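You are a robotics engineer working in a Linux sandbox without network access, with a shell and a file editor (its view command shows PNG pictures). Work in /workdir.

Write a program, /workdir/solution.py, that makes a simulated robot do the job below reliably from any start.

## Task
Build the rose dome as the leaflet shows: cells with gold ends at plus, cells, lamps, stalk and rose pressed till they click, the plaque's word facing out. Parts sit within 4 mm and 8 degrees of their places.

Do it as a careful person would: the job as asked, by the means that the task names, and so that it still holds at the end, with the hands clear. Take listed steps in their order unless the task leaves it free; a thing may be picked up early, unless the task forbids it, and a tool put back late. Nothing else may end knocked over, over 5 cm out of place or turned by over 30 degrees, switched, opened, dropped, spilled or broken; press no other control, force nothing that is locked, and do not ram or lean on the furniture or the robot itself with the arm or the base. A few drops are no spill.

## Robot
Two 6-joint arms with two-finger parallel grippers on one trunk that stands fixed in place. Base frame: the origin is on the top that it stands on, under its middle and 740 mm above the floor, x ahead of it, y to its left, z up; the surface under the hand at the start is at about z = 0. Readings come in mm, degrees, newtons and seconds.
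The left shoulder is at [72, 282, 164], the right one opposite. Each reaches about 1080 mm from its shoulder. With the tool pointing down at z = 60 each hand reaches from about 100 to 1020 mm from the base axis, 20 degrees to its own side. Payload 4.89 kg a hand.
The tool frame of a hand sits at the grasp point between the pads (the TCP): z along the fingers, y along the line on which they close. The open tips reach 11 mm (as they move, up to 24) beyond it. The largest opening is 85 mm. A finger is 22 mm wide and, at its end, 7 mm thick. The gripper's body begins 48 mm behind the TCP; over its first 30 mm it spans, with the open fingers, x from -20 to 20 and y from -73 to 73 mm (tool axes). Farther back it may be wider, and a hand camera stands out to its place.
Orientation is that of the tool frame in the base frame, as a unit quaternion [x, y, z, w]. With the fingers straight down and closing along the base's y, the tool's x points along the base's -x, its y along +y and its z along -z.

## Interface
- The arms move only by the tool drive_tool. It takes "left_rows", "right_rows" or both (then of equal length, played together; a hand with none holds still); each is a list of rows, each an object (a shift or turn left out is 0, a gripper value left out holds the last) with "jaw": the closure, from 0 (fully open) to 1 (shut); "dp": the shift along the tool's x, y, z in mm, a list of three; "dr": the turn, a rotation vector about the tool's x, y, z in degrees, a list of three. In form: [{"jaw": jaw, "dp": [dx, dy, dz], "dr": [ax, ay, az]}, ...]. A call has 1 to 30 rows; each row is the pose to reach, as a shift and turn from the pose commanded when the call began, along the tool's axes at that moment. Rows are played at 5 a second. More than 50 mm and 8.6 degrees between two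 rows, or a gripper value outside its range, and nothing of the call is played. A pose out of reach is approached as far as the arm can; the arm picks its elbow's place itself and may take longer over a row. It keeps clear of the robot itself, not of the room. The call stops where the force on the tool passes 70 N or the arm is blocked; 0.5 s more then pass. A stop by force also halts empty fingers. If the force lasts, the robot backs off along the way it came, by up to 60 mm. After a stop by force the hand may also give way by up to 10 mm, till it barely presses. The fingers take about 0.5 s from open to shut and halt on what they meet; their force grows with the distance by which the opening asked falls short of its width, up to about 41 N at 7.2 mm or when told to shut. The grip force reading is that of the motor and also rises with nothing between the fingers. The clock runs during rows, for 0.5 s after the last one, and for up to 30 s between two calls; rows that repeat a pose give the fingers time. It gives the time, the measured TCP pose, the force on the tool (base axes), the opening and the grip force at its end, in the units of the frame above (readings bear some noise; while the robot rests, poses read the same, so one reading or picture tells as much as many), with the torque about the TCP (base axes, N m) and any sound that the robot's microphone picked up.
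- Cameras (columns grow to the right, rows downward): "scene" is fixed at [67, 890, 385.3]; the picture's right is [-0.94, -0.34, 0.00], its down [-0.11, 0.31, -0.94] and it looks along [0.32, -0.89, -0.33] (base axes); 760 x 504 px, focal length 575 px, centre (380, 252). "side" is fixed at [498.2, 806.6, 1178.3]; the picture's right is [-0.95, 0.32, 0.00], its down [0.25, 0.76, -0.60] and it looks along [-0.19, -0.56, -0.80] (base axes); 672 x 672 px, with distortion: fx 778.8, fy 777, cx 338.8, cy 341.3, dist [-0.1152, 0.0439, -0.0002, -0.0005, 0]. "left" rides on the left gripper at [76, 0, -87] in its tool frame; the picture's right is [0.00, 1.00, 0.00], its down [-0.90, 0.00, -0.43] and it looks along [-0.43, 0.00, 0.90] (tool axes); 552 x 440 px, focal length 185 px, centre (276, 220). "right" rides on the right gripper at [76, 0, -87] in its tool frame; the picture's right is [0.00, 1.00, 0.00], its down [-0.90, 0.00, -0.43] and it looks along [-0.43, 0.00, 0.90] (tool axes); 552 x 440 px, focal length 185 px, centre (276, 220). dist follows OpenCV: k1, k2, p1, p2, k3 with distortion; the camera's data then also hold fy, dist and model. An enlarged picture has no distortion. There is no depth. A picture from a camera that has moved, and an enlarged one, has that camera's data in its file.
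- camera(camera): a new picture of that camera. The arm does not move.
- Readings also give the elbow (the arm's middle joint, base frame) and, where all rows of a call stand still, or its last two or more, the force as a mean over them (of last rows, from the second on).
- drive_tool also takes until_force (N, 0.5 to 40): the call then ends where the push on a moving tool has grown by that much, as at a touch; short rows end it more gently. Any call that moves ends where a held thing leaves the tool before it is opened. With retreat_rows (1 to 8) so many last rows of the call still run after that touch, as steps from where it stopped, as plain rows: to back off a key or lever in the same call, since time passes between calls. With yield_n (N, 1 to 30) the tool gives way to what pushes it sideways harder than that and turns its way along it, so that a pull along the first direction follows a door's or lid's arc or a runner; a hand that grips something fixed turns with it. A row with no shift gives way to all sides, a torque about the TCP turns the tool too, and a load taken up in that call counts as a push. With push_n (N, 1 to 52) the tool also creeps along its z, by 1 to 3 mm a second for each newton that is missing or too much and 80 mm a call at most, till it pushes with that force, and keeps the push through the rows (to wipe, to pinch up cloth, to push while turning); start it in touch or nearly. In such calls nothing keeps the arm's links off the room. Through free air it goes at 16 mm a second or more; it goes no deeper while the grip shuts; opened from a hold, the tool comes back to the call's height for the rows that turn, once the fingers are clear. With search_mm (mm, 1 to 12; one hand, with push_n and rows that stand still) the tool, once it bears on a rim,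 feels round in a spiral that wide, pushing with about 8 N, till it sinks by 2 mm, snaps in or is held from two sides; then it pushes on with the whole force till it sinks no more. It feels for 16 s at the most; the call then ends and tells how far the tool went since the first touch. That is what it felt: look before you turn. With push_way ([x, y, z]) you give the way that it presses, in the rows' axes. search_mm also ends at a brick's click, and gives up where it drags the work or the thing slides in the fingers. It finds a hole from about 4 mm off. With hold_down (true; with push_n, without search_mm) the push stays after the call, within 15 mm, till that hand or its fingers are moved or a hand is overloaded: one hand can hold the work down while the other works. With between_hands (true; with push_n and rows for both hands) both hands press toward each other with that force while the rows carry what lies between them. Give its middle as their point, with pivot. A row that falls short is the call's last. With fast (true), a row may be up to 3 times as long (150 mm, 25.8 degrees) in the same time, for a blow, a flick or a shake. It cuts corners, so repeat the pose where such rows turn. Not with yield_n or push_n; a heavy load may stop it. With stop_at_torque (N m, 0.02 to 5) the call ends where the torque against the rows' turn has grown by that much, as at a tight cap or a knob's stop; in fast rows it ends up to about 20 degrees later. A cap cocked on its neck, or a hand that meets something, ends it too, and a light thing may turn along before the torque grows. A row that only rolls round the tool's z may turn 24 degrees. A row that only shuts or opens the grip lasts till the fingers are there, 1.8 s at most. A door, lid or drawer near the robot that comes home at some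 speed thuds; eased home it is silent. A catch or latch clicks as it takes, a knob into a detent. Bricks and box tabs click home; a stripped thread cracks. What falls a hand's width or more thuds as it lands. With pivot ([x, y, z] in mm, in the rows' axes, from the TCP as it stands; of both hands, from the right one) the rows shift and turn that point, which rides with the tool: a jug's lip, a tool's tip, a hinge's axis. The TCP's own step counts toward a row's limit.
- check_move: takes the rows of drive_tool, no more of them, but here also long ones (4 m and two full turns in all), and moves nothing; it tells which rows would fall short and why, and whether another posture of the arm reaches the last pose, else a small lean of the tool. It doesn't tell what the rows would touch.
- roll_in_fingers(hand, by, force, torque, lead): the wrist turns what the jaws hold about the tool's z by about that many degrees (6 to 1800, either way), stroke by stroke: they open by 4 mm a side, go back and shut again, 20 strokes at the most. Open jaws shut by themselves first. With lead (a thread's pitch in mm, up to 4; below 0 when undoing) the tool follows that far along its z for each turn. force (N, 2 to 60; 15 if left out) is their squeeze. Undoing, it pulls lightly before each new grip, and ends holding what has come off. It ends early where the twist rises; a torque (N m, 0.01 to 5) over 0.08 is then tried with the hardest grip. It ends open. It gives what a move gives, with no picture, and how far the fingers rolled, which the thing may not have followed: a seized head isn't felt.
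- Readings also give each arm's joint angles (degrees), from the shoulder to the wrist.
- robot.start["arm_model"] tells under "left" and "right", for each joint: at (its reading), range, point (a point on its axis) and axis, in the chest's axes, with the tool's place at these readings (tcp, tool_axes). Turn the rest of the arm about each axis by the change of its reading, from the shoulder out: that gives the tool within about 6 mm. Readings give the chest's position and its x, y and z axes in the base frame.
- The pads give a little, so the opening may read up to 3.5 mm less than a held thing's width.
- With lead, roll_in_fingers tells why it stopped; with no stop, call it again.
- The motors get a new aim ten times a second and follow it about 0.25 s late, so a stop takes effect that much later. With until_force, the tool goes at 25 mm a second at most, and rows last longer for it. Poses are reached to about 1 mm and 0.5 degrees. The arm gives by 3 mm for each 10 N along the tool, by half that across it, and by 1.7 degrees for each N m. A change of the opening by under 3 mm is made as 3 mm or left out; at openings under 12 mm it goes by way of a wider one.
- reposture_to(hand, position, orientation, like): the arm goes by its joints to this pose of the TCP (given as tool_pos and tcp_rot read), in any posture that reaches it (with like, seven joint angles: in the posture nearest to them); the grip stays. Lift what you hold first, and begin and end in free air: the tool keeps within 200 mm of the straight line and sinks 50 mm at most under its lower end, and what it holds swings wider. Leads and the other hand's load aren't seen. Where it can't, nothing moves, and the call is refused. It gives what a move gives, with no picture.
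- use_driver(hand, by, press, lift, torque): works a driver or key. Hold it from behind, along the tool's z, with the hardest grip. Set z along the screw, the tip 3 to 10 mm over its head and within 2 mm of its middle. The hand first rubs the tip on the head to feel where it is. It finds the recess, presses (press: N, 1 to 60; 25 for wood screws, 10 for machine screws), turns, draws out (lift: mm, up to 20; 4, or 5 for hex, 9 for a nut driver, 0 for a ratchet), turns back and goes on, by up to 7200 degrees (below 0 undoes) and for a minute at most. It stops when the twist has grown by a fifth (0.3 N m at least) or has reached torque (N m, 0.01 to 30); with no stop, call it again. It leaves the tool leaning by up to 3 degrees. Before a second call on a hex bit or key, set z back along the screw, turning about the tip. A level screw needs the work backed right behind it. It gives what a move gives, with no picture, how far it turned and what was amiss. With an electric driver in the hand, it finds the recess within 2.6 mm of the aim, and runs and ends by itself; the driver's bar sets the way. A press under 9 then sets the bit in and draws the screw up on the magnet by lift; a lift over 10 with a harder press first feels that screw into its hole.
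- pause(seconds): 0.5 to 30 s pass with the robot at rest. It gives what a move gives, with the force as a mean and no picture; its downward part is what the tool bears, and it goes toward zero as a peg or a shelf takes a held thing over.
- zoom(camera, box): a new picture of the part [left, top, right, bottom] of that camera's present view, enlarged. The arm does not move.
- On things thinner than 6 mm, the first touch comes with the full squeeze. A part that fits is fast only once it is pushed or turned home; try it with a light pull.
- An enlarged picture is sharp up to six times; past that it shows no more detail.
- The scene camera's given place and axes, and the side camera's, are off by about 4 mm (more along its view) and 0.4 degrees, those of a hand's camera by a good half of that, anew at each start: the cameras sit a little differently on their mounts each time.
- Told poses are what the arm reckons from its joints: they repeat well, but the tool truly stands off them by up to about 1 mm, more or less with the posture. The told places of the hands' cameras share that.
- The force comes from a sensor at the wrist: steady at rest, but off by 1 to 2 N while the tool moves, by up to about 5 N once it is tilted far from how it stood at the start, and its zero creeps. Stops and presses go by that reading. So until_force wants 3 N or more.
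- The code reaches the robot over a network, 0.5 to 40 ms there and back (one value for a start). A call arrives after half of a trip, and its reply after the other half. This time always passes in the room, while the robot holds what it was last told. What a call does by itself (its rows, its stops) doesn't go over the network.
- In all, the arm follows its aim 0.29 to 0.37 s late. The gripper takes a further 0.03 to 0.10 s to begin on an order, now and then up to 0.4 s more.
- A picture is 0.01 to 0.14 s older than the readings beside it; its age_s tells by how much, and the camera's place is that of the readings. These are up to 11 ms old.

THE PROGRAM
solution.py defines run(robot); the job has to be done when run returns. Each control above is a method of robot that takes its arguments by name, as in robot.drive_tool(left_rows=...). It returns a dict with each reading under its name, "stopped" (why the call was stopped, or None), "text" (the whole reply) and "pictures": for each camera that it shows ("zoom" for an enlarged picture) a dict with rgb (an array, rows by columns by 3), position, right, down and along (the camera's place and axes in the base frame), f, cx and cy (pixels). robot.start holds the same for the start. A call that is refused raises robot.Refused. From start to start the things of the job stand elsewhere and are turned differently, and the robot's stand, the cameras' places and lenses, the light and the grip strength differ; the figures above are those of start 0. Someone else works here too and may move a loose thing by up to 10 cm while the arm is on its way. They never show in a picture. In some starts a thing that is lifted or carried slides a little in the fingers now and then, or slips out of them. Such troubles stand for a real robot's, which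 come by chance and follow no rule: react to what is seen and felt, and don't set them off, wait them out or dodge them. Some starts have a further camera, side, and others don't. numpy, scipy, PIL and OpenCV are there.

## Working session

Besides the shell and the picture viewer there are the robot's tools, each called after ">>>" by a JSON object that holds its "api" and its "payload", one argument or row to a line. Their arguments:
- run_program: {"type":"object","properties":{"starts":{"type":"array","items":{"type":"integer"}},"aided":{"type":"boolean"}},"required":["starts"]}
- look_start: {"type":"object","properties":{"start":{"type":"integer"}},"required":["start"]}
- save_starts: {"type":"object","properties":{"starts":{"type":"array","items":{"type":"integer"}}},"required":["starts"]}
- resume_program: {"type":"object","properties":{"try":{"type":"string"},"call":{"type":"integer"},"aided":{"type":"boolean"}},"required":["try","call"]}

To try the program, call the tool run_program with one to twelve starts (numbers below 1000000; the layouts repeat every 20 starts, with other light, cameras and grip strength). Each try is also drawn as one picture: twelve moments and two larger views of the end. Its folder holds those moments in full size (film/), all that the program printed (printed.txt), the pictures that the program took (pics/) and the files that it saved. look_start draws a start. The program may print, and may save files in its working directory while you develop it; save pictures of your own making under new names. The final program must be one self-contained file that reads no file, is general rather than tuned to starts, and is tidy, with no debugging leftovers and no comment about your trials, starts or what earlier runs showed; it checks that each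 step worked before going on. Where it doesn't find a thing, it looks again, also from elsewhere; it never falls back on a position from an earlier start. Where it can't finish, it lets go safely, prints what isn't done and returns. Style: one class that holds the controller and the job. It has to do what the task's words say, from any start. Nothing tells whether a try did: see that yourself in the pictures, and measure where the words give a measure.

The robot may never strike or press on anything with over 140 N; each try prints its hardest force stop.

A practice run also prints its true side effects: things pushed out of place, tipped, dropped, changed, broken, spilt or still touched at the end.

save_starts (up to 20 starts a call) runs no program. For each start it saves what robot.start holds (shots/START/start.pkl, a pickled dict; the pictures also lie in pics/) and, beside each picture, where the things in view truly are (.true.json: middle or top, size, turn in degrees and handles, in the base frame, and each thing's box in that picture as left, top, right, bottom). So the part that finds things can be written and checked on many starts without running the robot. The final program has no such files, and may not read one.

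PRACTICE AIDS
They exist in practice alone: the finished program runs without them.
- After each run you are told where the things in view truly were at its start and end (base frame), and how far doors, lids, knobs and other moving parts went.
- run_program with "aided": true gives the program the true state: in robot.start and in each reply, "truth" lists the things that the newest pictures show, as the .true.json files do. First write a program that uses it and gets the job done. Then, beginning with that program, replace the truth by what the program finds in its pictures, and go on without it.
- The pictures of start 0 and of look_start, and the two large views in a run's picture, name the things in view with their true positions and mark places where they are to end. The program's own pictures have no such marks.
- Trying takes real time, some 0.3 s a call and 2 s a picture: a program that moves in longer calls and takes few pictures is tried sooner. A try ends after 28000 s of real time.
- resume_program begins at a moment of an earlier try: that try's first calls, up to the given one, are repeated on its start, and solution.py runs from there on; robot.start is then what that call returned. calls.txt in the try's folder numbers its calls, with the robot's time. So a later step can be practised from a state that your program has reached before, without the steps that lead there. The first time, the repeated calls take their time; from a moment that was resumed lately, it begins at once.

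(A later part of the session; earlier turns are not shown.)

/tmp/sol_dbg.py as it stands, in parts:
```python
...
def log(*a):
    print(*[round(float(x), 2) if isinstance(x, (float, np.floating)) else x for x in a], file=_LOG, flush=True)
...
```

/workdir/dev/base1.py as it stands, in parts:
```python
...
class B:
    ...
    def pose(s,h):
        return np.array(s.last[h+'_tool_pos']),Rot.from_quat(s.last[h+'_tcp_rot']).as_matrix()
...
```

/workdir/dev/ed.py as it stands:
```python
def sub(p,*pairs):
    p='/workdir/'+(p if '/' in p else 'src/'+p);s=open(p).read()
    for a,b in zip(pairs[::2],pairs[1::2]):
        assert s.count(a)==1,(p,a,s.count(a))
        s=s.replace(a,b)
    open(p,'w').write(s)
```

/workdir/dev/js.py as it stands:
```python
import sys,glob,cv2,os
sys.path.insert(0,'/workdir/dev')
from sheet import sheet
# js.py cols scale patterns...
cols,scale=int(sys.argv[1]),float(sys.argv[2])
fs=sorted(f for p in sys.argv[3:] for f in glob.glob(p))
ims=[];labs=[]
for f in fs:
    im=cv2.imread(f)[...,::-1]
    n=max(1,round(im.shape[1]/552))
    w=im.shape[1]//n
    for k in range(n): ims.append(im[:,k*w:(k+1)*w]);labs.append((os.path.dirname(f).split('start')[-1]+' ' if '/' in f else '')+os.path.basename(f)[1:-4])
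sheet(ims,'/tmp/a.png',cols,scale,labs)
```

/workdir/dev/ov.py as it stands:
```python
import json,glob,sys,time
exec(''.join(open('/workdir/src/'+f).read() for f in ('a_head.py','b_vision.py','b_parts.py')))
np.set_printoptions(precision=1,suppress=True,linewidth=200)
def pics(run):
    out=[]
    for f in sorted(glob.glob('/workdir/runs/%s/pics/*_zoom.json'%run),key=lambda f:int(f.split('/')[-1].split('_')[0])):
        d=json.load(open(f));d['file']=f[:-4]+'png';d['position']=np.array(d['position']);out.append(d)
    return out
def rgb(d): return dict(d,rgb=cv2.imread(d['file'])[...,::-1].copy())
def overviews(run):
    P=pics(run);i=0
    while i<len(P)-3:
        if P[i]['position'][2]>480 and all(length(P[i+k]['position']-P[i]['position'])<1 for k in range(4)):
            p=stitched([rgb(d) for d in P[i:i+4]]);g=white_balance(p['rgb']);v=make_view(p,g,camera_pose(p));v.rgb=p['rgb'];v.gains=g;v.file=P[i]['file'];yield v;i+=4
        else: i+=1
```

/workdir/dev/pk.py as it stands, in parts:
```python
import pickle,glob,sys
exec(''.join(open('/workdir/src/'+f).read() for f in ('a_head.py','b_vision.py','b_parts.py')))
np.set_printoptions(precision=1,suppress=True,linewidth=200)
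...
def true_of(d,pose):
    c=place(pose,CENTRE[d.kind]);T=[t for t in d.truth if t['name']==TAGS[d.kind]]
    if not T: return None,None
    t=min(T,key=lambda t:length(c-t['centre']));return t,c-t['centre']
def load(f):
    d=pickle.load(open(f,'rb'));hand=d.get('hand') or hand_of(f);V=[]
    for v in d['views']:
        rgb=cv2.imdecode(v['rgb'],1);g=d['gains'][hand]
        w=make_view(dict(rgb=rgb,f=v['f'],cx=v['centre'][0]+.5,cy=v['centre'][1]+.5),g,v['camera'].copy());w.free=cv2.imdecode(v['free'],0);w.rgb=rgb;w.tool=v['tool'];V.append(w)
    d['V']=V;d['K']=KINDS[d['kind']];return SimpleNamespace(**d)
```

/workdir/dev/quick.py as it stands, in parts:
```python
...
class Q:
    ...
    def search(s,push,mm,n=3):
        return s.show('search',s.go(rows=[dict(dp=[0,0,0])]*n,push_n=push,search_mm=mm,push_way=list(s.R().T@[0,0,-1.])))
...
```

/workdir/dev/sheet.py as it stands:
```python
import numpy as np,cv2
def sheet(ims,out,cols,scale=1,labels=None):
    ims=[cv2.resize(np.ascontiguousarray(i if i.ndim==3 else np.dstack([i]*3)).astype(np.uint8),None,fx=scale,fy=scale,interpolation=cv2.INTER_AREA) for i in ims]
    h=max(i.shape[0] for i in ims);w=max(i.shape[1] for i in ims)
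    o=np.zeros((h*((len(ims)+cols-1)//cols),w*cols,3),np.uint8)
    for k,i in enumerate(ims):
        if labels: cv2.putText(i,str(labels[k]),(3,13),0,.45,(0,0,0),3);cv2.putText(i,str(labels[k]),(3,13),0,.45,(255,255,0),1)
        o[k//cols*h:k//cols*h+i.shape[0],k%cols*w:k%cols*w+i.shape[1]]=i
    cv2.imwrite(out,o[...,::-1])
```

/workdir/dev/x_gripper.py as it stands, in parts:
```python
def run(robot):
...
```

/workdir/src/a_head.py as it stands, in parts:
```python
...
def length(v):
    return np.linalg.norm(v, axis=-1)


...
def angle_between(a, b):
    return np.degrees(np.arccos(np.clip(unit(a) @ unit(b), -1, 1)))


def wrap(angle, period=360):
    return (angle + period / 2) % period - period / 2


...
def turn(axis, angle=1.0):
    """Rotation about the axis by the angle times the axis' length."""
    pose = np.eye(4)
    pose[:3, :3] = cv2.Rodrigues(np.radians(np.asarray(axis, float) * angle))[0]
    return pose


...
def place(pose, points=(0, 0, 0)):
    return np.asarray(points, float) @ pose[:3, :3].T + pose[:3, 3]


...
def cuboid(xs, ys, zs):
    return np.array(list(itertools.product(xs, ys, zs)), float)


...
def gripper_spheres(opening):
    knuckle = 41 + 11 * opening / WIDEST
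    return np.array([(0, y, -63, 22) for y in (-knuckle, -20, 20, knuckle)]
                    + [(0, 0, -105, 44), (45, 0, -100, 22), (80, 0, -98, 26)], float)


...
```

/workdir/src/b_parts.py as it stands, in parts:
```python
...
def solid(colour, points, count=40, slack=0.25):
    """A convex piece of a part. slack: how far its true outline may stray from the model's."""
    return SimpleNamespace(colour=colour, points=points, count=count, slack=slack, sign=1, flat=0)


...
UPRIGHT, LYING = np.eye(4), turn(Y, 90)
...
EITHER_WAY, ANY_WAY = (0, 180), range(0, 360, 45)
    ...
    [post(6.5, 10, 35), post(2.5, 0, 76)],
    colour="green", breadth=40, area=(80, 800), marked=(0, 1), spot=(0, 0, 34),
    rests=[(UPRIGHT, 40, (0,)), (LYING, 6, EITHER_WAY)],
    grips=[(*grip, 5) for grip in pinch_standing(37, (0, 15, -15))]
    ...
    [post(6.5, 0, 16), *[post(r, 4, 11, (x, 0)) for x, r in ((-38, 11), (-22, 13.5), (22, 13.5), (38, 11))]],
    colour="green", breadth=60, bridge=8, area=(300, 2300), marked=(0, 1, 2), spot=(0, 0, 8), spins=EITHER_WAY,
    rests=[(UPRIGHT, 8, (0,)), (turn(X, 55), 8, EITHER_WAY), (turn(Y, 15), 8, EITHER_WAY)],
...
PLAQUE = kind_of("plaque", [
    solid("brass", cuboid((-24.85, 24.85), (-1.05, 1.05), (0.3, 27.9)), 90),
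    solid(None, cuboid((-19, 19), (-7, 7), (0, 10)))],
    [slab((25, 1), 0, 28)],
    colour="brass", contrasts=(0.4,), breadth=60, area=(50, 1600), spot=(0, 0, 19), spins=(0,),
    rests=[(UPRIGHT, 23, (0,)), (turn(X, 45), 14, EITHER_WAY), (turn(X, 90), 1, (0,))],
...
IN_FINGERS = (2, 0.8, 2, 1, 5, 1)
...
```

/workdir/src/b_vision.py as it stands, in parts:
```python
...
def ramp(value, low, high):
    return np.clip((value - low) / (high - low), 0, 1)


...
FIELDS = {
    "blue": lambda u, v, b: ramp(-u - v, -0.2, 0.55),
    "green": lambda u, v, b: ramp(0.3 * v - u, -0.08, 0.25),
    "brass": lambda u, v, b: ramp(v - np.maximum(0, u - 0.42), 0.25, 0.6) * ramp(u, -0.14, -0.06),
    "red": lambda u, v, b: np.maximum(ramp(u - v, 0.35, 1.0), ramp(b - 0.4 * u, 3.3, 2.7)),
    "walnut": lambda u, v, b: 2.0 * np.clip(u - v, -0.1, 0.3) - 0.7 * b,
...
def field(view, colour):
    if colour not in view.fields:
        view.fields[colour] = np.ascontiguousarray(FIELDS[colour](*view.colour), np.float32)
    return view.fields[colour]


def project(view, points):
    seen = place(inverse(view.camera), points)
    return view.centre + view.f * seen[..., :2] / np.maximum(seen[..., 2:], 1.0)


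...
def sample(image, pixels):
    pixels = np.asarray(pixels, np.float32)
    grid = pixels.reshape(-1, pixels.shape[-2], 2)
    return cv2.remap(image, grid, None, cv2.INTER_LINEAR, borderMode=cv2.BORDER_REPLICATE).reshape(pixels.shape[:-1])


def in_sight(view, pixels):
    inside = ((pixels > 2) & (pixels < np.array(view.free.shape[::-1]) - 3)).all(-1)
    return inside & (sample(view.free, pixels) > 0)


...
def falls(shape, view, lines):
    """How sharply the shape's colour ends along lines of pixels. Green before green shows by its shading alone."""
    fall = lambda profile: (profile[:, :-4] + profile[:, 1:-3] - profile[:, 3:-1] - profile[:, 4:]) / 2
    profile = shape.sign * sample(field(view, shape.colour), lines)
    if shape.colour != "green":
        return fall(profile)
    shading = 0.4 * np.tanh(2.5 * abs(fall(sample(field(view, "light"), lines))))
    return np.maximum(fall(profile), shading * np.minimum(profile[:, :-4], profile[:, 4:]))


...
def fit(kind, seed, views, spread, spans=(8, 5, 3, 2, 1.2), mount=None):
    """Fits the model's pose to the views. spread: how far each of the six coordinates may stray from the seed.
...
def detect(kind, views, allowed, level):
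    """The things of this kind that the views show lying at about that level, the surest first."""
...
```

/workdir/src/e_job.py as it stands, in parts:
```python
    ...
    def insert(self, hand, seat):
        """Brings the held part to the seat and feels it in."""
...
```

View /tmp/a.png

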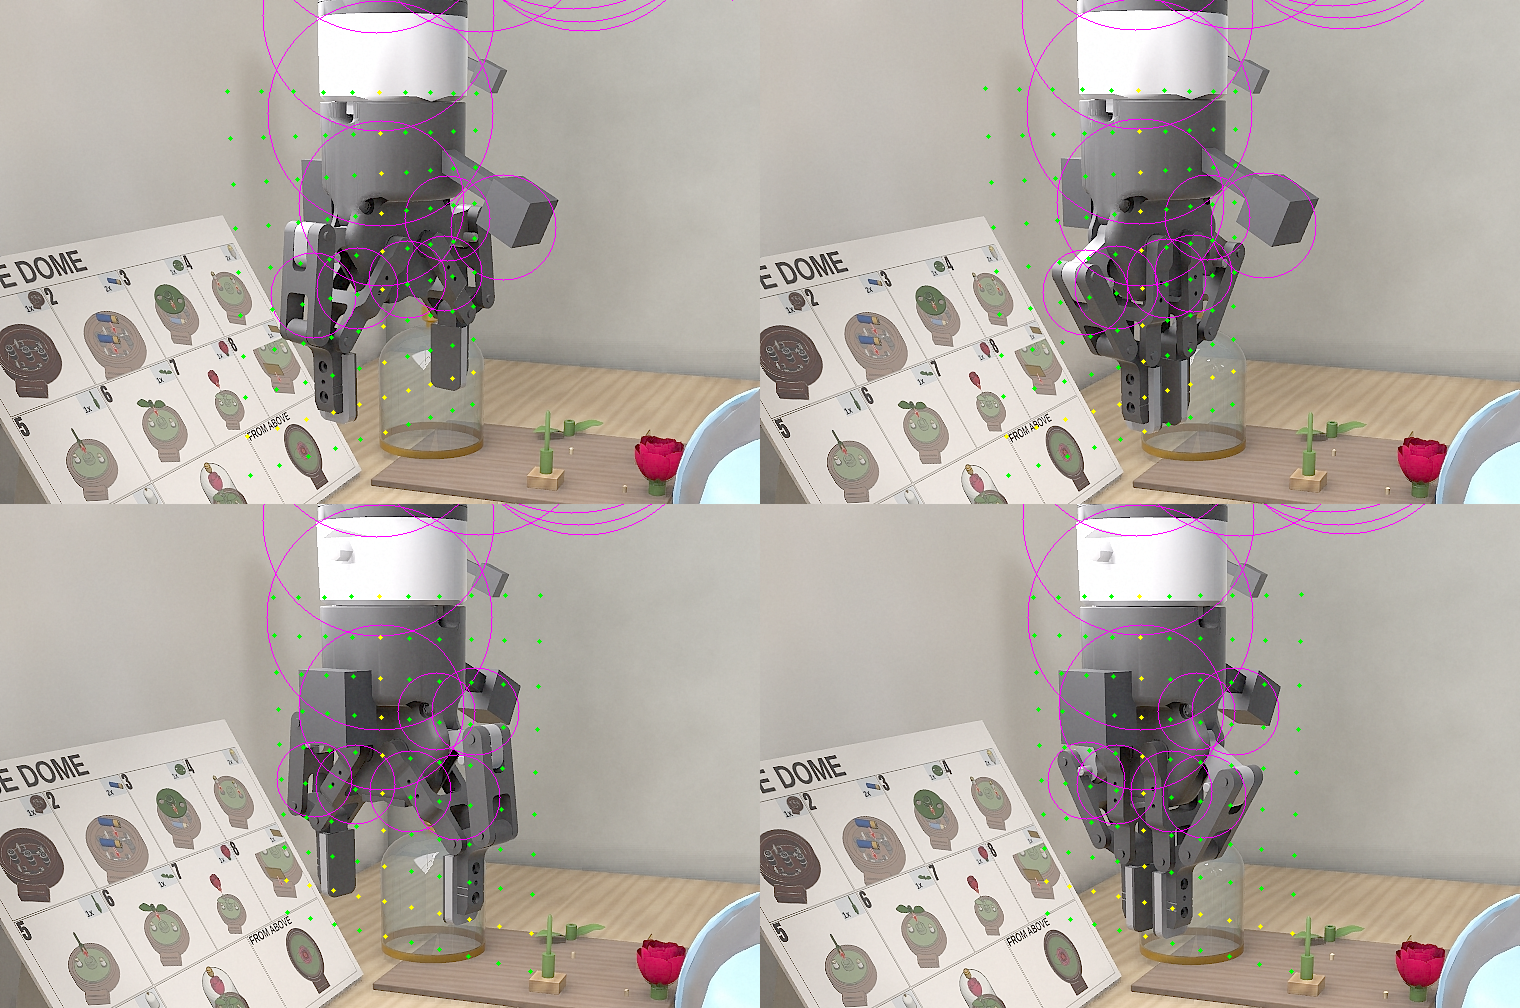

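```bash
cd /workdir && python3 - <<'E'
import glob,re
tot=0;n=0
for f in sorted(glob.glob('runs/0[234]*/log.txt')):
    L=open(f).read().split('\n');picks=sum(' pick ' in l and l.startswith('#') for l in L);tot+=picks;n+=1
    part=None;prev=''
    for i,l in enumerate(L):
        m=re.match(r'#\d+ t\d+ r\d+ pick (\w+) (\w+)',l)
        if m: part=m[2]
        m=re.match(r'#\d+ t\d+ r\d+ (\w+)',l)
        if m: ph=m[1];i0=i
        if l.startswith('    #') and 'left the tool' in l:
            print(f[5:16],part,ph,i-i0,l[4:40].split(' F')[0],re.search(r'row \d+',l)[0], '| prev',prev[4:40].split(' F')[0])
        if l.startswith('    #'): prev=l
print(n,tot)
E
```

```text
031_start7/ cell pick 7 #123 l [253.6 334.5  75.3] row 8 | prev #122 l [253.7 334.5  35.2]
035_start46 dome insert 1 #632 r [ 448.  -307.6  245.2] row 4 | prev #629 r [ 445.  -375.4  215.2]
035_start51 cell insert 21 #99 l [358.9  34.8  52.8] row 4 | prev #98 l [359.5  35.1  46.1]
041_start62 lamp insert 1 #314 l [283.6  80.9 146.7] row 15 | prev #311 l [398.1 219.8  66.3]
041_start63 cell insert 1 #148 r [277.7 204.1 111.6] row 14 | prev #145 r [246.2 442.4  74.3]
041_start68 deck pick 7 #200 l [400.4 458.2  78.4] row 8 | prev #199 l [400.7 458.2  38.5]
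041_start68 deck insert 1 #230 l [436.8 378.2  95.3] row 5 | prev #227 l [400.3 457.2  78.6]
041_start68 lamp insert 16 #329 r [391.6  28.5  70.1] row 3 | prev #328 r [391.6  27.6  63.5]
045_start81 stalk insert 1 #678 r [353.9 -69.5 143.1] row 4 | prev #675 r [ 346.1 -152.8  111.2]
045_start81 plaque pick 6 #1089 r [ 262.4 -256.5   93.4] row 8 | prev #1088 r [ 262.4 -256.5   54.1]
45 443
```

```bash
cd /workdir && awk '/DROP rim plaque/{p=1} /fetch dome/{p=0} p' runs/045_start96/log.txt | grep -v -E "check:|update_things|^  -> [a-z]+\[|direct_grasp|^    #|search_base" | cut -c1-175 | sed -n 5,60p; awk '/DROP carry collar/{p=1} /fetch rose/{p=0} p' runs/045_start97/log.txt | grep -E "examine|check:" | cut -c1-175 | head -8
```

```text
#1088 t1338 r1224 recover plaque
#1090 t1345 r1226 fetch plaque
  #1124 examine plaque sup 0.63 moved [ 0.2 -0.8 -0.3] [-2.3 -0.6  0.5] [448.7 -79.2  24.7] err [ 0.7 -0.2 -0.3] tilt 47.4/47 dyaw -179.7
  #1124 examine plaque sup 0.71 moved [ 0.  0. -0.] [-0. -0. -0.] [448.6 -79.1  24.7] err [ 0.6 -0.1 -0.3] tilt 132.3/47 dyaw 0.1
  #1127 read_word plaque sup 0.97 moved [ 0.1 -0.7 -0. ] [-0.2 -0.1 -0.1] [448.9 -79.3  25.2] err [ 0.9 -0.3  0.2] tilt 132.5/47 dyaw -179.7
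#1128 t1386 r1256 pick right plaque plaque
  #1131 pick plaque sup 0.83 moved [ 0.  -0.7 -0.3] [-0.   0.4 -0.3] [449.2 -79.2  25. ] err [ 1.2 -0.2 -0. ] tilt 47.7/47 dyaw -0.4
#1135 t1400 r1268 set_down right 
  -> price 2.8 open 14 tilt 28 az 23
#1142 t1409 r1279 let_go right 
#1145 t1414 r1282 fetch plaque
  #1166 examine plaque sup 0.16 moved [4.2 1.5 2.3] [4.2 3.1 5.3] [ 509.7 -418.2    6.7] err [ 254.7 -286.2    5.7] tilt 93.6/90 dyaw 121.5
  !! fetch the plaque is not where it seemed to be
  PRINT Trying again: the plaque is not where it seemed to be
#1166 t1440 r1300 recover plaque
#1168 t1443 r1302 fetch plaque
  #1199 examine plaque sup 0.16 moved [5.8 1.1 1.8] [ 3.7 -0.9  5.4] [ 509.6 -418.1    6.5] err [ 254.6 -286.1    5.5] tilt 94.0/90 dyaw 121.6
  !! fetch the plaque is not where it seemed to be
  PRINT Trying again: the plaque is not where it seemed to be
#1199 t1478 r1327 recover plaque
#1201 t1482 r1329 fetch plaque
  #1263 examine plaque sup 0.74 moved [ 1.1 -6.5  0.1] [-1.1 -0.  -1. ] [ 255.6 -132.4    1. ] err [ 0.6 -0.4 -0. ] tilt 89.9/90 dyaw 179.7
  #1263 examine plaque sup 0.91 moved [ 0. -0.  0.] [-0.  0.  0.] [ 255.7 -132.5    0.7] err [ 0.7 -0.5 -0.3] tilt 89.5/90 dyaw -0.5
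#1263 t1543 r1374 fetch plaque
  #1313 examine plaque sup 0.76 moved [ 1.2 -6.6  1.4] [-2.1  0.4 -0.8] [ 255.6 -132.3    1. ] err [ 0.6 -0.3 -0. ] tilt 89.3/90 dyaw 179.8
  #1313 examine plaque sup 0.88 moved [-0.  0. -0.] [ 0. -0.  0.] [ 255.6 -132.3    0.9] err [ 0.6 -0.3 -0.1] tilt 89.6/90 dyaw -0.4
  #1316 read_word plaque sup 0.96 moved [-0.2 -0.8  0. ] [-0.1  0.1 -0. ] [ 255.8 -132.2    1.6] err [ 0.8 -0.2  0.6] tilt 89.7/90 dyaw 179.5
#1317 t1596 r1415 pick right plaque plaque
  #1320 pick plaque sup 0.79 moved [-0.5 -1.1 -0.3] [0.  0.2 0. ] [ 255.3 -132.8    1.9] err [ 0.3 -0.8  0.9] tilt 90.3/90 dyaw -0.6
#1324 t1610 r1425 set_down right 
#1329 t1616 r1434 let_go right 
#1332 t1621 r1437 fetch plaque
  #1382 examine plaque sup 0.81 moved [ 1.4 -5.7  0.6] [-1.4  0.  -0.3] [ 262.4 -143.6    0.8] err [ 0.4 -0.6 -0.2] tilt 90.2/90 dyaw 179.7
  #1382 examine plaque sup 0.84 moved [ 0. -0.  0.] [ 0.  0. -0.] [ 262.5 -143.6    0.6] err [ 0.5 -0.6 -0.4] tilt 89.5/90 dyaw -0.3
  #1385 read_word plaque sup 0.97 moved [-0.2 -0.9  0.5] [-0.1  0.1 -0. ] [ 262.9 -143.9    1.5] err [ 0.9 -0.9  0.5] tilt 89.6/90 dyaw 179.6
#1386 t1674 r1476 pick right plaque plaque
  #1389 pick plaque sup 0.76 moved [-0.2 -0.9 -0.1] [0.  0.4 0. ] [ 262.4 -143.7    1.5] err [ 0.4 -0.7  0.5] tilt 90.5/90 dyaw -0.7
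#1393 t1688 r1486 set_down right 
#1398 t1694 r1495 let_go right 
  @@ FAILED the plaque could not be fitted
  @@ left plaque ['[-119.7   78.8    1.2] r143 tilt 90']
  #866 examine collar sup 0.72 moved [-0.6  5.3  2.3] [ 0.1  0.5 -1.7] [ 365.9 -275.5   18.3] err [ 0.9 -0.5  0.3] tilt 59.0/59 dyaw -0.4
  #866 examine collar sup 0.76 moved [-0.  0. -0.] [-0. -0.  0.] [ 365.9 -275.5   18.3] err [ 0.9 -0.5  0.3] tilt 59.1/59 dyaw -0.4
  #880 examine collar sup 0.74 moved [-2.1  5.2  2. ] [-0.2  0.7 -1.8] [ 365.7 -275.8   18.1] err [ 0.7 -0.8  0.1] tilt 59.3/59 dyaw -0.3
  #880 examine collar sup 0.76 moved [-0.   0.2  0. ] [ 0.5 -0.   0.3] [ 365.7 -275.8   18.2] err [ 0.7 -0.8  0.2] tilt 59.4/59 dyaw -0.2
  #896 examine collar sup 0.74 moved [-1.1  4.9  2.3] [ 0.1  0.7 -2. ] [ 366.2 -275.7   18.1] err [ 1.2 -0.7  0.1] tilt 59.2/59 dyaw -0.2
  #896 examine collar sup 0.75 moved [-0.  0.  0.] [-0.1  0.1 -0.1] [ 366.2 -275.7   18.1] err [ 1.2 -0.7  0.1] tilt 59.0/59 dyaw -0.3
  #910 examine collar sup 0.75 moved [-1.4  5.1  2.4] [ 0.   0.7 -2.2] [ 365.9 -275.6   18.1] err [ 0.9 -0.6  0.1] tilt 58.6/59 dyaw -0.3
  #910 examine collar sup 0.72 moved [-0.1  0.3  0.1] [0.6 0.  0.1] [ 365.8 -275.6   18.2] err [ 0.8 -0.6  0.2] tilt 59.2/59 dyaw -0.3
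```

```bash
cd /workdir && python3 - <<'E'
import glob,subprocess
fs=[sorted(glob.glob('runs/045_start89/v*search_base_stalk*'))[-1],sorted(glob.glob('runs/045_start90/v*search_base_stalk*'))[-1],sorted(glob.glob('runs/045_start88/v*search_base_collar*'))[-1],sorted(glob.glob('runs/045_start97/v*examine_collar*'))[-1]]
subprocess.run(['python3','dev/js.py','3','0.75']+fs)
E
```

```text
(no output)
```

View /tmp/a.png

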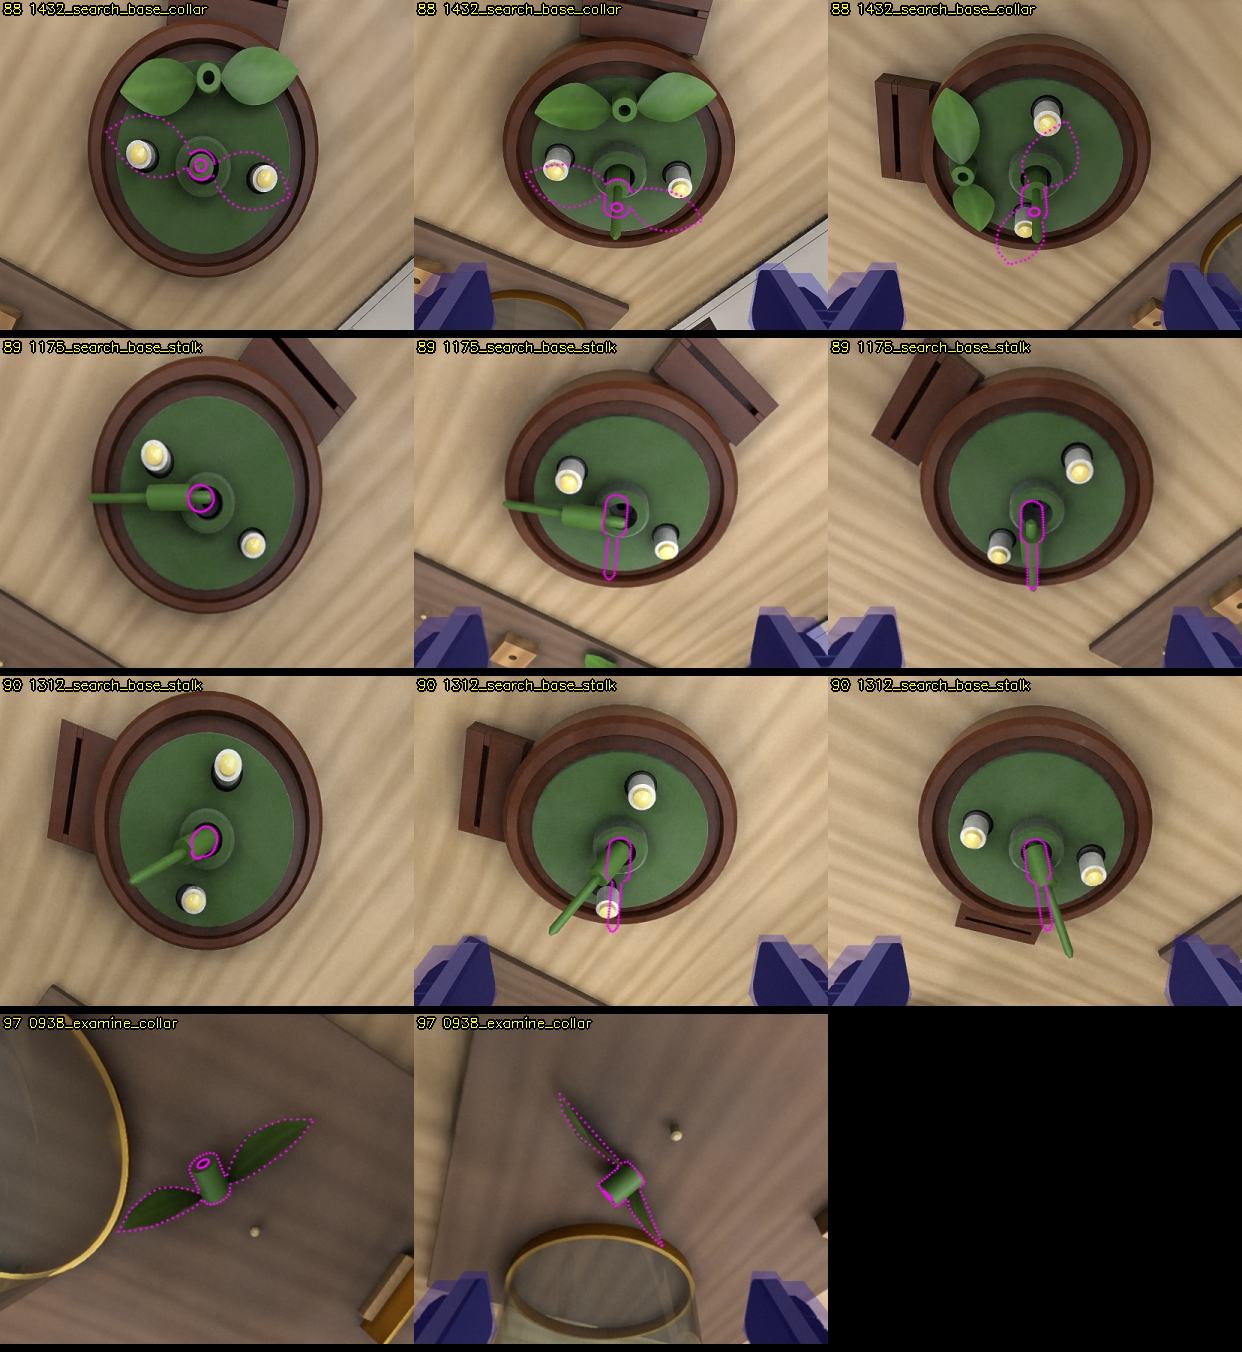

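```bash
cd /workdir && cat > /tmp/h.py <<'E'
exec(open('/workdir/dev/pk.py').read())
fs=[sorted(glob.glob('runs/045_start89/k*search_base_stalk*'))[-1],sorted(glob.glob('runs/045_start90/k*search_base_stalk*'))[-1],sorted(glob.glob('runs/045_start88/k*search_base_collar*'))[-1]]
rows=[]
for f in fs:
    d=load(f);v=d.V[1];u,w,b=v.colour
    g=lambda a,lo,hi:cv2.cvtColor((ramp(a,lo,hi)*255).astype(np.uint8),cv2.COLOR_GRAY2RGB)
    rows.append(np.hstack([v.rgb[:400,60:480],g(u,-.6,0)[:400,60:480],g(w,0.2,1)[:400,60:480],g(w-u,0.5,1.4)[:400,60:480]]))
cv2.imwrite('/tmp/a.png',np.vstack(rows)[...,::-1])
# flat plaque colours
for r,pt in (('045_start88',(380,310,9)),('045_start96',(255,-132,1))):
    import importlib
    exec(open('/workdir/dev/ov.py').read())
    for v in list(overviews(r))[-14:]:
        for P in (np.array(pt)+(0,0,1),np.array(pt)+(0,45,0)):
            q=project(v,P)
            if in_sight(v,q[None,None])[0,0]:
                x,y=q.astype(int);print(r,v.file[-13:-9],[round(float(np.median(c[y-8:y+8,x-8:x+8])),2) for c in v.colour],end=' | ')
        print()
E
python3 /tmp/h.py | grep .
```

```text
045_start88 2105 [0.09, 0.24, 5.37] | 045_start88 2105 [0.21, 0.17, 4.73] | 
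045_start88 2344 [0.09, 0.24, 5.32] | 045_start88 2344 [0.21, 0.17, 4.68] | 
045_start88 2372 [0.09, 0.22, 5.3] | 045_start88 2372 [0.2, 0.17, 4.66] | 
045_start88 2418 [0.07, 0.23, 5.3] | 045_start88 2418 [0.1, 0.11, 4.77] | 
045_start88 2428 [0.03, 0.22, 5.47] | 045_start88 2428 [0.2, 0.17, 4.84] | 
045_start88 2438 [0.09, 0.22, 5.31] | 045_start88 2438 [0.24, 0.32, 4.62] | 
045_start88 2455 [0.1, 0.22, 5.37] | 045_start88 2455 [0.19, 0.21, 4.38] | 
045_start96 1274 [-0.0, 0.17, 5.5] | 045_start96 1274 [0.15, 0.21, 5.26] | 
045_start96 1293 [0.19, 0.69, 5.06] | 045_start96 1293 [0.17, 0.26, 5.06] | 
045_start96 1301 [0.12, 0.49, 5.31] | 045_start96 1301 [0.16, 0.23, 5.22] | 
045_start96 1325 [0.04, 0.18, 5.44] | 045_start96 1325 [0.15, 0.21, 5.17] | 
045_start96 1333 [0.17, 0.26, 5.14] | 
045_start96 1353 [0.19, 0.69, 5.07] | 045_start96 1353 [0.17, 0.26, 5.08] | 
045_start96 1361 [0.15, 0.49, 5.28] | 045_start96 1361 [0.16, 0.23, 5.14] | 
045_start96 1395 [0.07, 0.21, 5.35] | 045_start96 1395 [0.15, 0.21, 5.24] | 
045_start96 1403 [nan, nan, nan] | 045_start96 1403 [0.17, 0.26, 5.18] | 
045_start96 1422 [0.19, 0.67, 4.95] | 045_start96 1422 [0.17, 0.26, 5.09] | 
045_start96 1431 [0.15, 0.41, 5.18] | 045_start96 1431 [0.16, 0.23, 5.11] | 
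045_start96 1468 [0.12, 0.21, 5.22] | 045_start96 1468 [0.15, 0.22, 5.23] | 
045_start96 1507 [nan, nan, nan] | 045_start96 1507 [0.17, 0.26, 5.09] | 
045_start96 1515 [0.14, 0.21, 5.2] | 045_start96 1515 [0.15, 0.21, 5.22] | 
numpy/_core/fromnumeric.py:3860: RuntimeWarning: Mean of empty slice.
  return _methods._mean(a, axis=axis, dtype=dtype,
numpy/_core/_methods.py:144: RuntimeWarning: invalid value encountered in divide
  ret = ret.dtype.type(ret / rcount)
```

View /tmp/a.png

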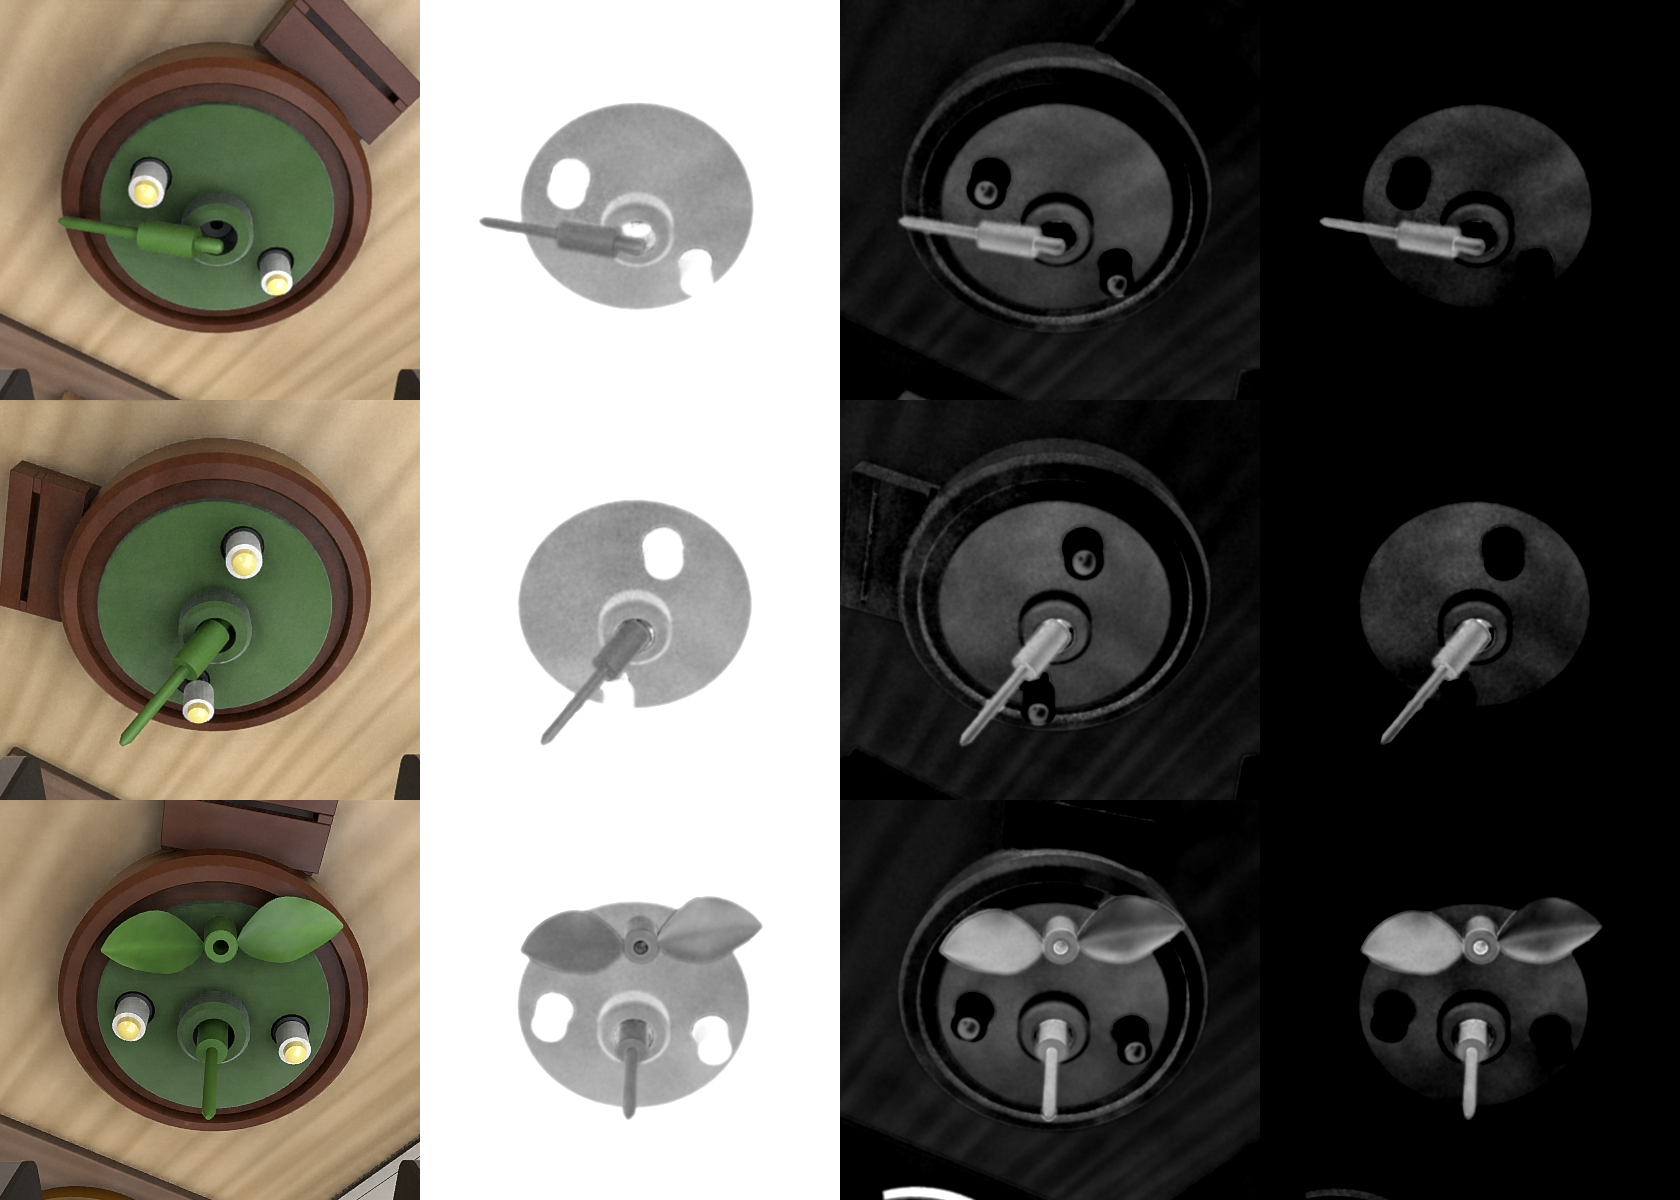

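```bash
cd /workdir && cp -r src src_bak4 && cat > /tmp/e4.py <<'E'
import sys; sys.path.insert(0,'/workdir/dev')
from ed import sub
sub('a_head.py',
'''                    + [(0, 0, -105, 44), (45, 0, -100, 22), (80, 0, -98, 26)], float)''',
'''                    + [(0, -46, -86, 20), (0, 46, -86, 20), (0, 0, -105, 44), (45, 0, -100, 22), (80, 0, -98, 26),
                       (-42, -10, -97, 21), (-42, 10, -97, 21), (-42, 0, -118, 24)], float)''')
sub('b_vision.py',
'''    "brass": lambda''','''    "leaf": lambda u, v, b: FIELDS["green"](u, v, b) * (1 + 2 * ramp(v - u, 0.5, 1.5)),
    "brass": lambda''',
'''    "red": lambda''','''    "gilt": lambda u, v, b: np.maximum(FIELDS["brass"](u, v, b), ramp(v - 1.4 * abs(u), 0.03, 0.15) * ramp(u, -0.1, -0.04)),
    "red": lambda''')
sub('b_parts.py',
'colour="green", breadth=40, area=(80, 800)','colour="leaf", breadth=40, area=(80, 800)',
'rests=[(UPRIGHT, 40, (0,)), (LYING, 6, EITHER_WAY)],','rests=[(UPRIGHT, 40, (0,)), (turn(Y, 40), 30, EITHER_WAY), (LYING, 6, EITHER_WAY)],',
'colour="green", breadth=60, bridge=8','colour="leaf", breadth=60, bridge=8',
'solid("brass", cuboid((-24.85','solid("gilt", cuboid((-24.85',
'colour="brass", contrasts=(0.4,), breadth=60, area=(50, 1600)','colour="gilt", contrasts=(0.4,), breadth=60, area=(50, 1600)')
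E
python3 /tmp/e4.py && cat > /tmp/h2.py <<'E'
exec(open('/workdir/dev/pk.py').read())
import time
for pat in ('runs/045_start89/k*search_base_stalk*','runs/045_start90/k*search_base_stalk*','runs/045_start88/k*search_base_collar*','runs/045_start96/k*search_base_stalk*','runs/045_start96/k*search_base_collar*'):
    f=sorted(glob.glob(pat))[-1];d=load(f);t0=time.time();mid=place(d.seed);found=[]
    for level,first in itertools.product((12,28,55),range(len(d.V))):
        found+=detect(d.K,d.V[first:]+d.V[:first],lambda p:length((p-mid)[:2])<100,level)
    found.sort(key=lambda t:-t.score)
    print(f,'%.1fs'%(time.time()-t0))
    for t in found[:3]:
        T,e=true_of(d,t.pose);print('   %.2f'%t.score,e,'%.0f'%angle_between(t.pose[:3,2],Z),T and T['tilt'])
E
python3 /tmp/h2.py; cat dev/lampstat.py | head -30
```

```text
runs/045_start89/k1175_search_base_stalk.pkl 0.6s
   0.16 [ 82.1 -51.4  46.7] 52 107
   0.14 [ 77.5  26.6 -18. ] 94 107
   0.14 [ 76.8  23.4 -15.8] 84 107
runs/045_start90/k1312_search_base_stalk.pkl 0.3s
   0.15 [  8.5  59.6 -29.7] 60 39
   0.12 [ -6.1  59.  -33.7] 85 39
   0.12 [ 4.9 48.3 13.4] 25 39
runs/045_start88/k1432_search_base_collar.pkl 0.0s
runs/045_start96/k0712_search_base_stalk.pkl 0.5s
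   0.16 [ -2.5 -41.3 -14.4] 30 0
   0.15 [ 14.  -95.6  19. ] 59 0
   0.14 [ 16.   42.7 -32.1] 135 0
runs/045_start96/k0809_search_base_collar.pkl 0.0s
import glob,re,sys
for f in sorted(sum([glob.glob('/workdir/runs/%s*/log.txt'%p) for p in sys.argv[1:]],[])):
    L=open(f).read().split('\n');g=''
    for i,l in enumerate(L):
        if '-> price' in l: g=l.split('open')[1]
        if re.search(r'pick (left|right) lamp',l):
            ws=[];info='';ins=0
            for m in L[i+1:i+90]:
                r=re.search(r' w ([\d.]+) ([\d.]+)',m)
                if r and float(r.group(2))>10 and (not ws or abs(ws[-1]-float(r.group(1)))>0.15): ws.append(float(r.group(1)))
                if 'pick lamp' in m: info+=' z'+m.split('[')[3].split(']')[0].split()[-1]
                if 'check_grip' in m: info+=' cg'+re.sub(r'\s+',' ',m.split('moved')[1].split(']')[1])+']'
                if 'taps' in m: info+=' taps'+m.split()[2]
                if 'went_in' in m: info+=' F'+m.split('F')[1][:12]
                if 'let_go' in m or '!!' in m: break
            print(f.split('/')[3][1:],g,ws,info[:110])
```

```bash
cd /workdir && cat > /tmp/e5.py <<'E'
import sys; sys.path.insert(0,'/workdir/dev')
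from ed import sub
sub('b_parts.py',
'colour="leaf", breadth=40,','colour="leaf", contrasts=(0.5, 1.5, 1.9), breadth=120,',
'colour="leaf", breadth=60, bridge=8','colour="leaf", contrasts=(0.5, 1.5, 1.9), breadth=120, bridge=8')
E
python3 /tmp/e5.py; python3 /tmp/h2.py; cat > /tmp/h3.py <<'E'
exec(open('/workdir/dev/pk.py').read())
seen=set()
for f in sorted(glob.glob('runs/0[34]*/k*in_place_stalk*')):
    r=f.split('/')[1]
    if r in seen: continue
    seen.add(r);d=load(f);v=d.V[0];u,w,b=v.colour;g=(field(v,'green')>.95)&(v.free>0)
    s=(w-u);p=project(v,place(d.pose,cuboid((0,),(0,),np.arange(45,70))))
    print(r[4:],'%.2f %.2f'%(np.median(s[g]),np.median(sample(np.ascontiguousarray(s),p[None]))),end=' | ')
E
python3 /tmp/h3.py
```

```text
runs/045_start89/k1175_search_base_stalk.pkl 2.5s
   0.41 [-2.9 -2.4 -1. ] 108 107
   0.39 [3.7 2.8 2.9] 107 107
   0.38 [ 0.7  0.9 -7. ] 96 107
runs/045_start90/k1312_search_base_stalk.pkl 2.5s
   0.57 [-0.5 -0.  -0.5] 40 39
   0.54 [-0.1  0.3  0.2] 42 39
   0.54 [-0.5 -0.  -0.6] 40 39
runs/045_start88/k1432_search_base_collar.pkl 4.2s
   0.59 [-0.5 -0.9 -0.7] 2 180
   0.59 [-0.5 -0.9 -0.7] 1 180
   0.54 [-0.5 -0.9 -0.7] 2 180
runs/045_start96/k0712_search_base_stalk.pkl 2.4s
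   0.61 [ 0.5 -0.6 -0.6] 1 0
   0.60 [ 0.6 -0.6 -0.6] 1 0
   0.37 [ 0.5 -0.6 -0.7] 1 0
runs/045_start96/k0809_search_base_collar.pkl 1.3s
   0.14 [-57.  187.1  22. ] 72 0
   0.13 [-47.8 197.1   5.3] 73 0
   0.13 [-60.3 183.5  33.5] 33 0
start46 0.67 0.81 | start51 0.66 0.87 | start46 0.66 0.95 | start44 0.65 0.92 | start47 0.66 0.87 | start51 0.66 0.93 | start52 0.65 0.92 | start53 0.65 0.92 | start55 0.66 0.97 | start60 0.66 0.92 | start61 0.67 0.95 | start62 0.65 0.88 | start63 0.66 0.89 | start65 0.66 0.94 | start76 0.67 1.00 | start77 0.66 0.95 | start81 0.67 1.06 | start88 0.50 0.93 | start96 0.67 1.01 | start97 0.67 0.93 | 
```

```bash
cd /workdir && cat > /tmp/e6.py <<'E'
import sys; sys.path.insert(0,'/workdir/dev')
from ed import sub
sub('b_parts.py',
'contrasts=(0.5, 1.5, 1.9), breadth=120, area','contrasts=(0.5, 1.5), breadth=120, area',
'contrasts=(0.5, 1.5, 1.9), breadth=120, bridge=8','contrasts=(0.5, 1.5), breadth=120, bridge=8')
sub('b_vision.py',
'(1 + 2 * ramp(v - u, 0.5, 1.5))','(1 + ramp(v - u, 0.68, 0.88))',
'''    """How sharply the shape's colour ends along lines of pixels. Green before green shows by its shading alone."""''',
'''    """How sharply the shape's colour ends along lines of pixels. Green before green shows by shading and richness."""''',
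'''    return np.maximum(fall(profile), shading * np.minimum(profile[:, :-4], profile[:, 4:]))''',
'''    richness = 0.6 * fall(sample(field(view, "leaf"), lines))
    return np.maximum(fall(profile), np.maximum(shading, richness) * np.minimum(profile[:, :-4], profile[:, 4:]))''')
E
python3 /tmp/e6.py; python3 /tmp/h2.py; cat > /tmp/reg.py <<'E'
import sys
src=sys.argv[1]
exec(open('/workdir/dev/pk.py').read().replace("'/workdir/src/'","'/workdir/%s/'"%src))
SP={'examine':None,'in_place':((2,2,.5,4,4,1.5),(5,3,2,1.2)),'pick':((1.2,1.2,.9,.5,.5,2),(4,2,1.2)),'check_grip':(IN_FINGERS,(6,4,2,1.2))}
for kind in sys.argv[2:]:
  for who in SP:
    R=[]
    for f in sorted(glob.glob('/workdir/runs/04[0145]*/k*_%s_%s.pkl'%(who,kind)))[:60]:
        d=load(f)
        pose,sup,_=fit(d.K,d.seed,d.V,d.K.spread) if who=='examine' else fit(d.K,d.seed,d.V,*SP[who])
        if who=='check_grip': pose=d.V[0].tool@pose
        T,e=true_of(d,pose)
        if T is not None and length(e)<4: R.append((sup,length(e[:2]),abs(e[2]),abs(wrap(angle_between(pose[:3,2],Z)-T['tilt'],180))))
    R=np.array(R);print(src,kind,who,len(R),'sup min/med %.2f %.2f'%(R[:,0].min(),np.median(R[:,0])),'xy %.2f z %.2f tilt %.2f'%tuple(np.sqrt((R[:,1:3]**2).mean(0)).tolist()+[np.median(R[:,3])]))
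E
python3 /tmp/reg.py src_bak4 stalk collar plaque deck > /tmp/r1.txt & python3 /tmp/reg.py src stalk collar plaque deck > /tmp/r2.txt; wait; paste -d'\n' /tmp/r1.txt /tmp/r2.txt
```

```text
runs/045_start89/k1175_search_base_stalk.pkl 1.0s
   0.77 [ 0.1 -0.1  0.2] 107 107
   0.75 [ 0.1 -0.1  0.1] 107 107
   0.75 [ 0.1 -0.1  0.2] 108 107
runs/045_start90/k1312_search_base_stalk.pkl 0.9s
   0.83 [-0.6  0.2 -0.8] 40 39
   0.82 [-0.7  0.2 -0.9] 40 39
   0.81 [-0.7  0.2 -0.8] 40 39
runs/045_start88/k1432_search_base_collar.pkl 2.1s
   0.59 [-0.5 -0.9 -0.4] 3 180
   0.59 [-0.5 -1.  -0.4] 3 180
   0.59 [-0.4 -0.8 -0.4] 1 180
runs/045_start96/k0712_search_base_stalk.pkl 0.9s
   0.74 [ 0.6 -0.3 -0.5] 1 0
   0.73 [ 0.6 -0.3 -0.5] 1 0
   0.43 [ 0.6 -0.3 -0.5] 1 0
runs/045_start96/k0809_search_base_collar.pkl 0.7s
   0.16 [-57.  187.   21.8] 75 0
   0.15 [-49.2 199.5  10.3] 71 0
   0.15 [-51.7 169.6  -2.1] 83 0
src_bak4 stalk examine 28 sup min/med 0.63 0.91 xy 0.69 z 0.42 tilt 0.23
src stalk examine 28 sup min/med 0.74 0.91 xy 0.69 z 0.42 tilt 0.24
src_bak4 stalk in_place 17 sup min/med 0.58 0.71 xy 0.75 z 0.82 tilt 0.61
src stalk in_place 17 sup min/med 0.69 0.77 xy 1.05 z 0.83 tilt 0.98
src_bak4 stalk pick 27 sup min/med 0.68 0.92 xy 0.65 z 0.32 tilt 0.31
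src stalk pick 27 sup min/med 0.69 0.93 xy 0.65 z 0.32 tilt 0.31
src_bak4 stalk check_grip 22 sup min/med 0.54 0.69 xy 0.83 z 0.62 tilt 0.64
src stalk check_grip 22 sup min/med 0.67 0.80 xy 0.81 z 0.53 tilt 1.10
src_bak4 collar examine 31 sup min/med 0.72 0.89 xy 0.87 z 0.42 tilt 0.32
src collar examine 31 sup min/med 0.73 0.90 xy 0.87 z 0.42 tilt 0.33
src_bak4 collar in_place 17 sup min/med 0.57 0.64 xy 0.76 z 0.40 tilt 0.47
src collar in_place 17 sup min/med 0.61 0.72 xy 0.76 z 0.40 tilt 0.68
src_bak4 collar pick 23 sup min/med 0.85 0.92 xy 0.78 z 0.45 tilt 0.34
src collar pick 23 sup min/med 0.85 0.91 xy 0.78 z 0.45 tilt 0.34
src_bak4 collar check_grip 18 sup min/med 0.61 0.70 xy 0.83 z 0.39 tilt 0.50
src collar check_grip 18 sup min/med 0.66 0.85 xy 0.85 z 0.37 tilt 0.37
src_bak4 plaque examine 38 sup min/med 0.59 0.87 xy 0.73 z 0.59 tilt 0.58
src plaque examine 38 sup min/med 0.60 0.88 xy 0.74 z 0.61 tilt 0.64
src_bak4 plaque in_place 14 sup min/med 0.61 0.78 xy 1.30 z 0.21 tilt 1.77
src plaque in_place 14 sup min/med 0.61 0.79 xy 0.79 z 0.21 tilt 1.32
src_bak4 plaque pick 30 sup min/med 0.71 0.89 xy 0.70 z 0.94 tilt 0.62
src plaque pick 30 sup min/med 0.66 0.89 xy 0.71 z 0.93 tilt 0.63
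src_bak4 plaque check_grip 12 sup min/med 0.08 0.95 xy 1.09 z 0.45 tilt 0.48
src plaque check_grip 12 sup min/med 0.15 0.95 xy 1.11 z 0.40 tilt 0.52
src_bak4 deck examine 54 sup min/med 0.78 0.88 xy 0.55 z 0.44 tilt 0.17
src deck examine 54 sup min/med 0.78 0.88 xy 0.55 z 0.44 tilt 0.17
src_bak4 deck in_place 23 sup min/med 0.66 0.88 xy 0.74 z 0.43 tilt 0.25
src deck in_place 23 sup min/med 0.66 0.88 xy 0.74 z 0.43 tilt 0.25
src_bak4 deck pick 47 sup min/med 0.85 0.95 xy 0.78 z 0.28 tilt 0.14
src deck pick 47 sup min/med 0.85 0.95 xy 0.78 z 0.28 tilt 0.14
src_bak4 deck check_grip 60 sup min/med 0.66 0.87 xy 0.79 z 0.46 tilt 0.55
src deck check_grip 60 sup min/med 0.66 0.87 xy 0.79 z 0.46 tilt 0.55
```

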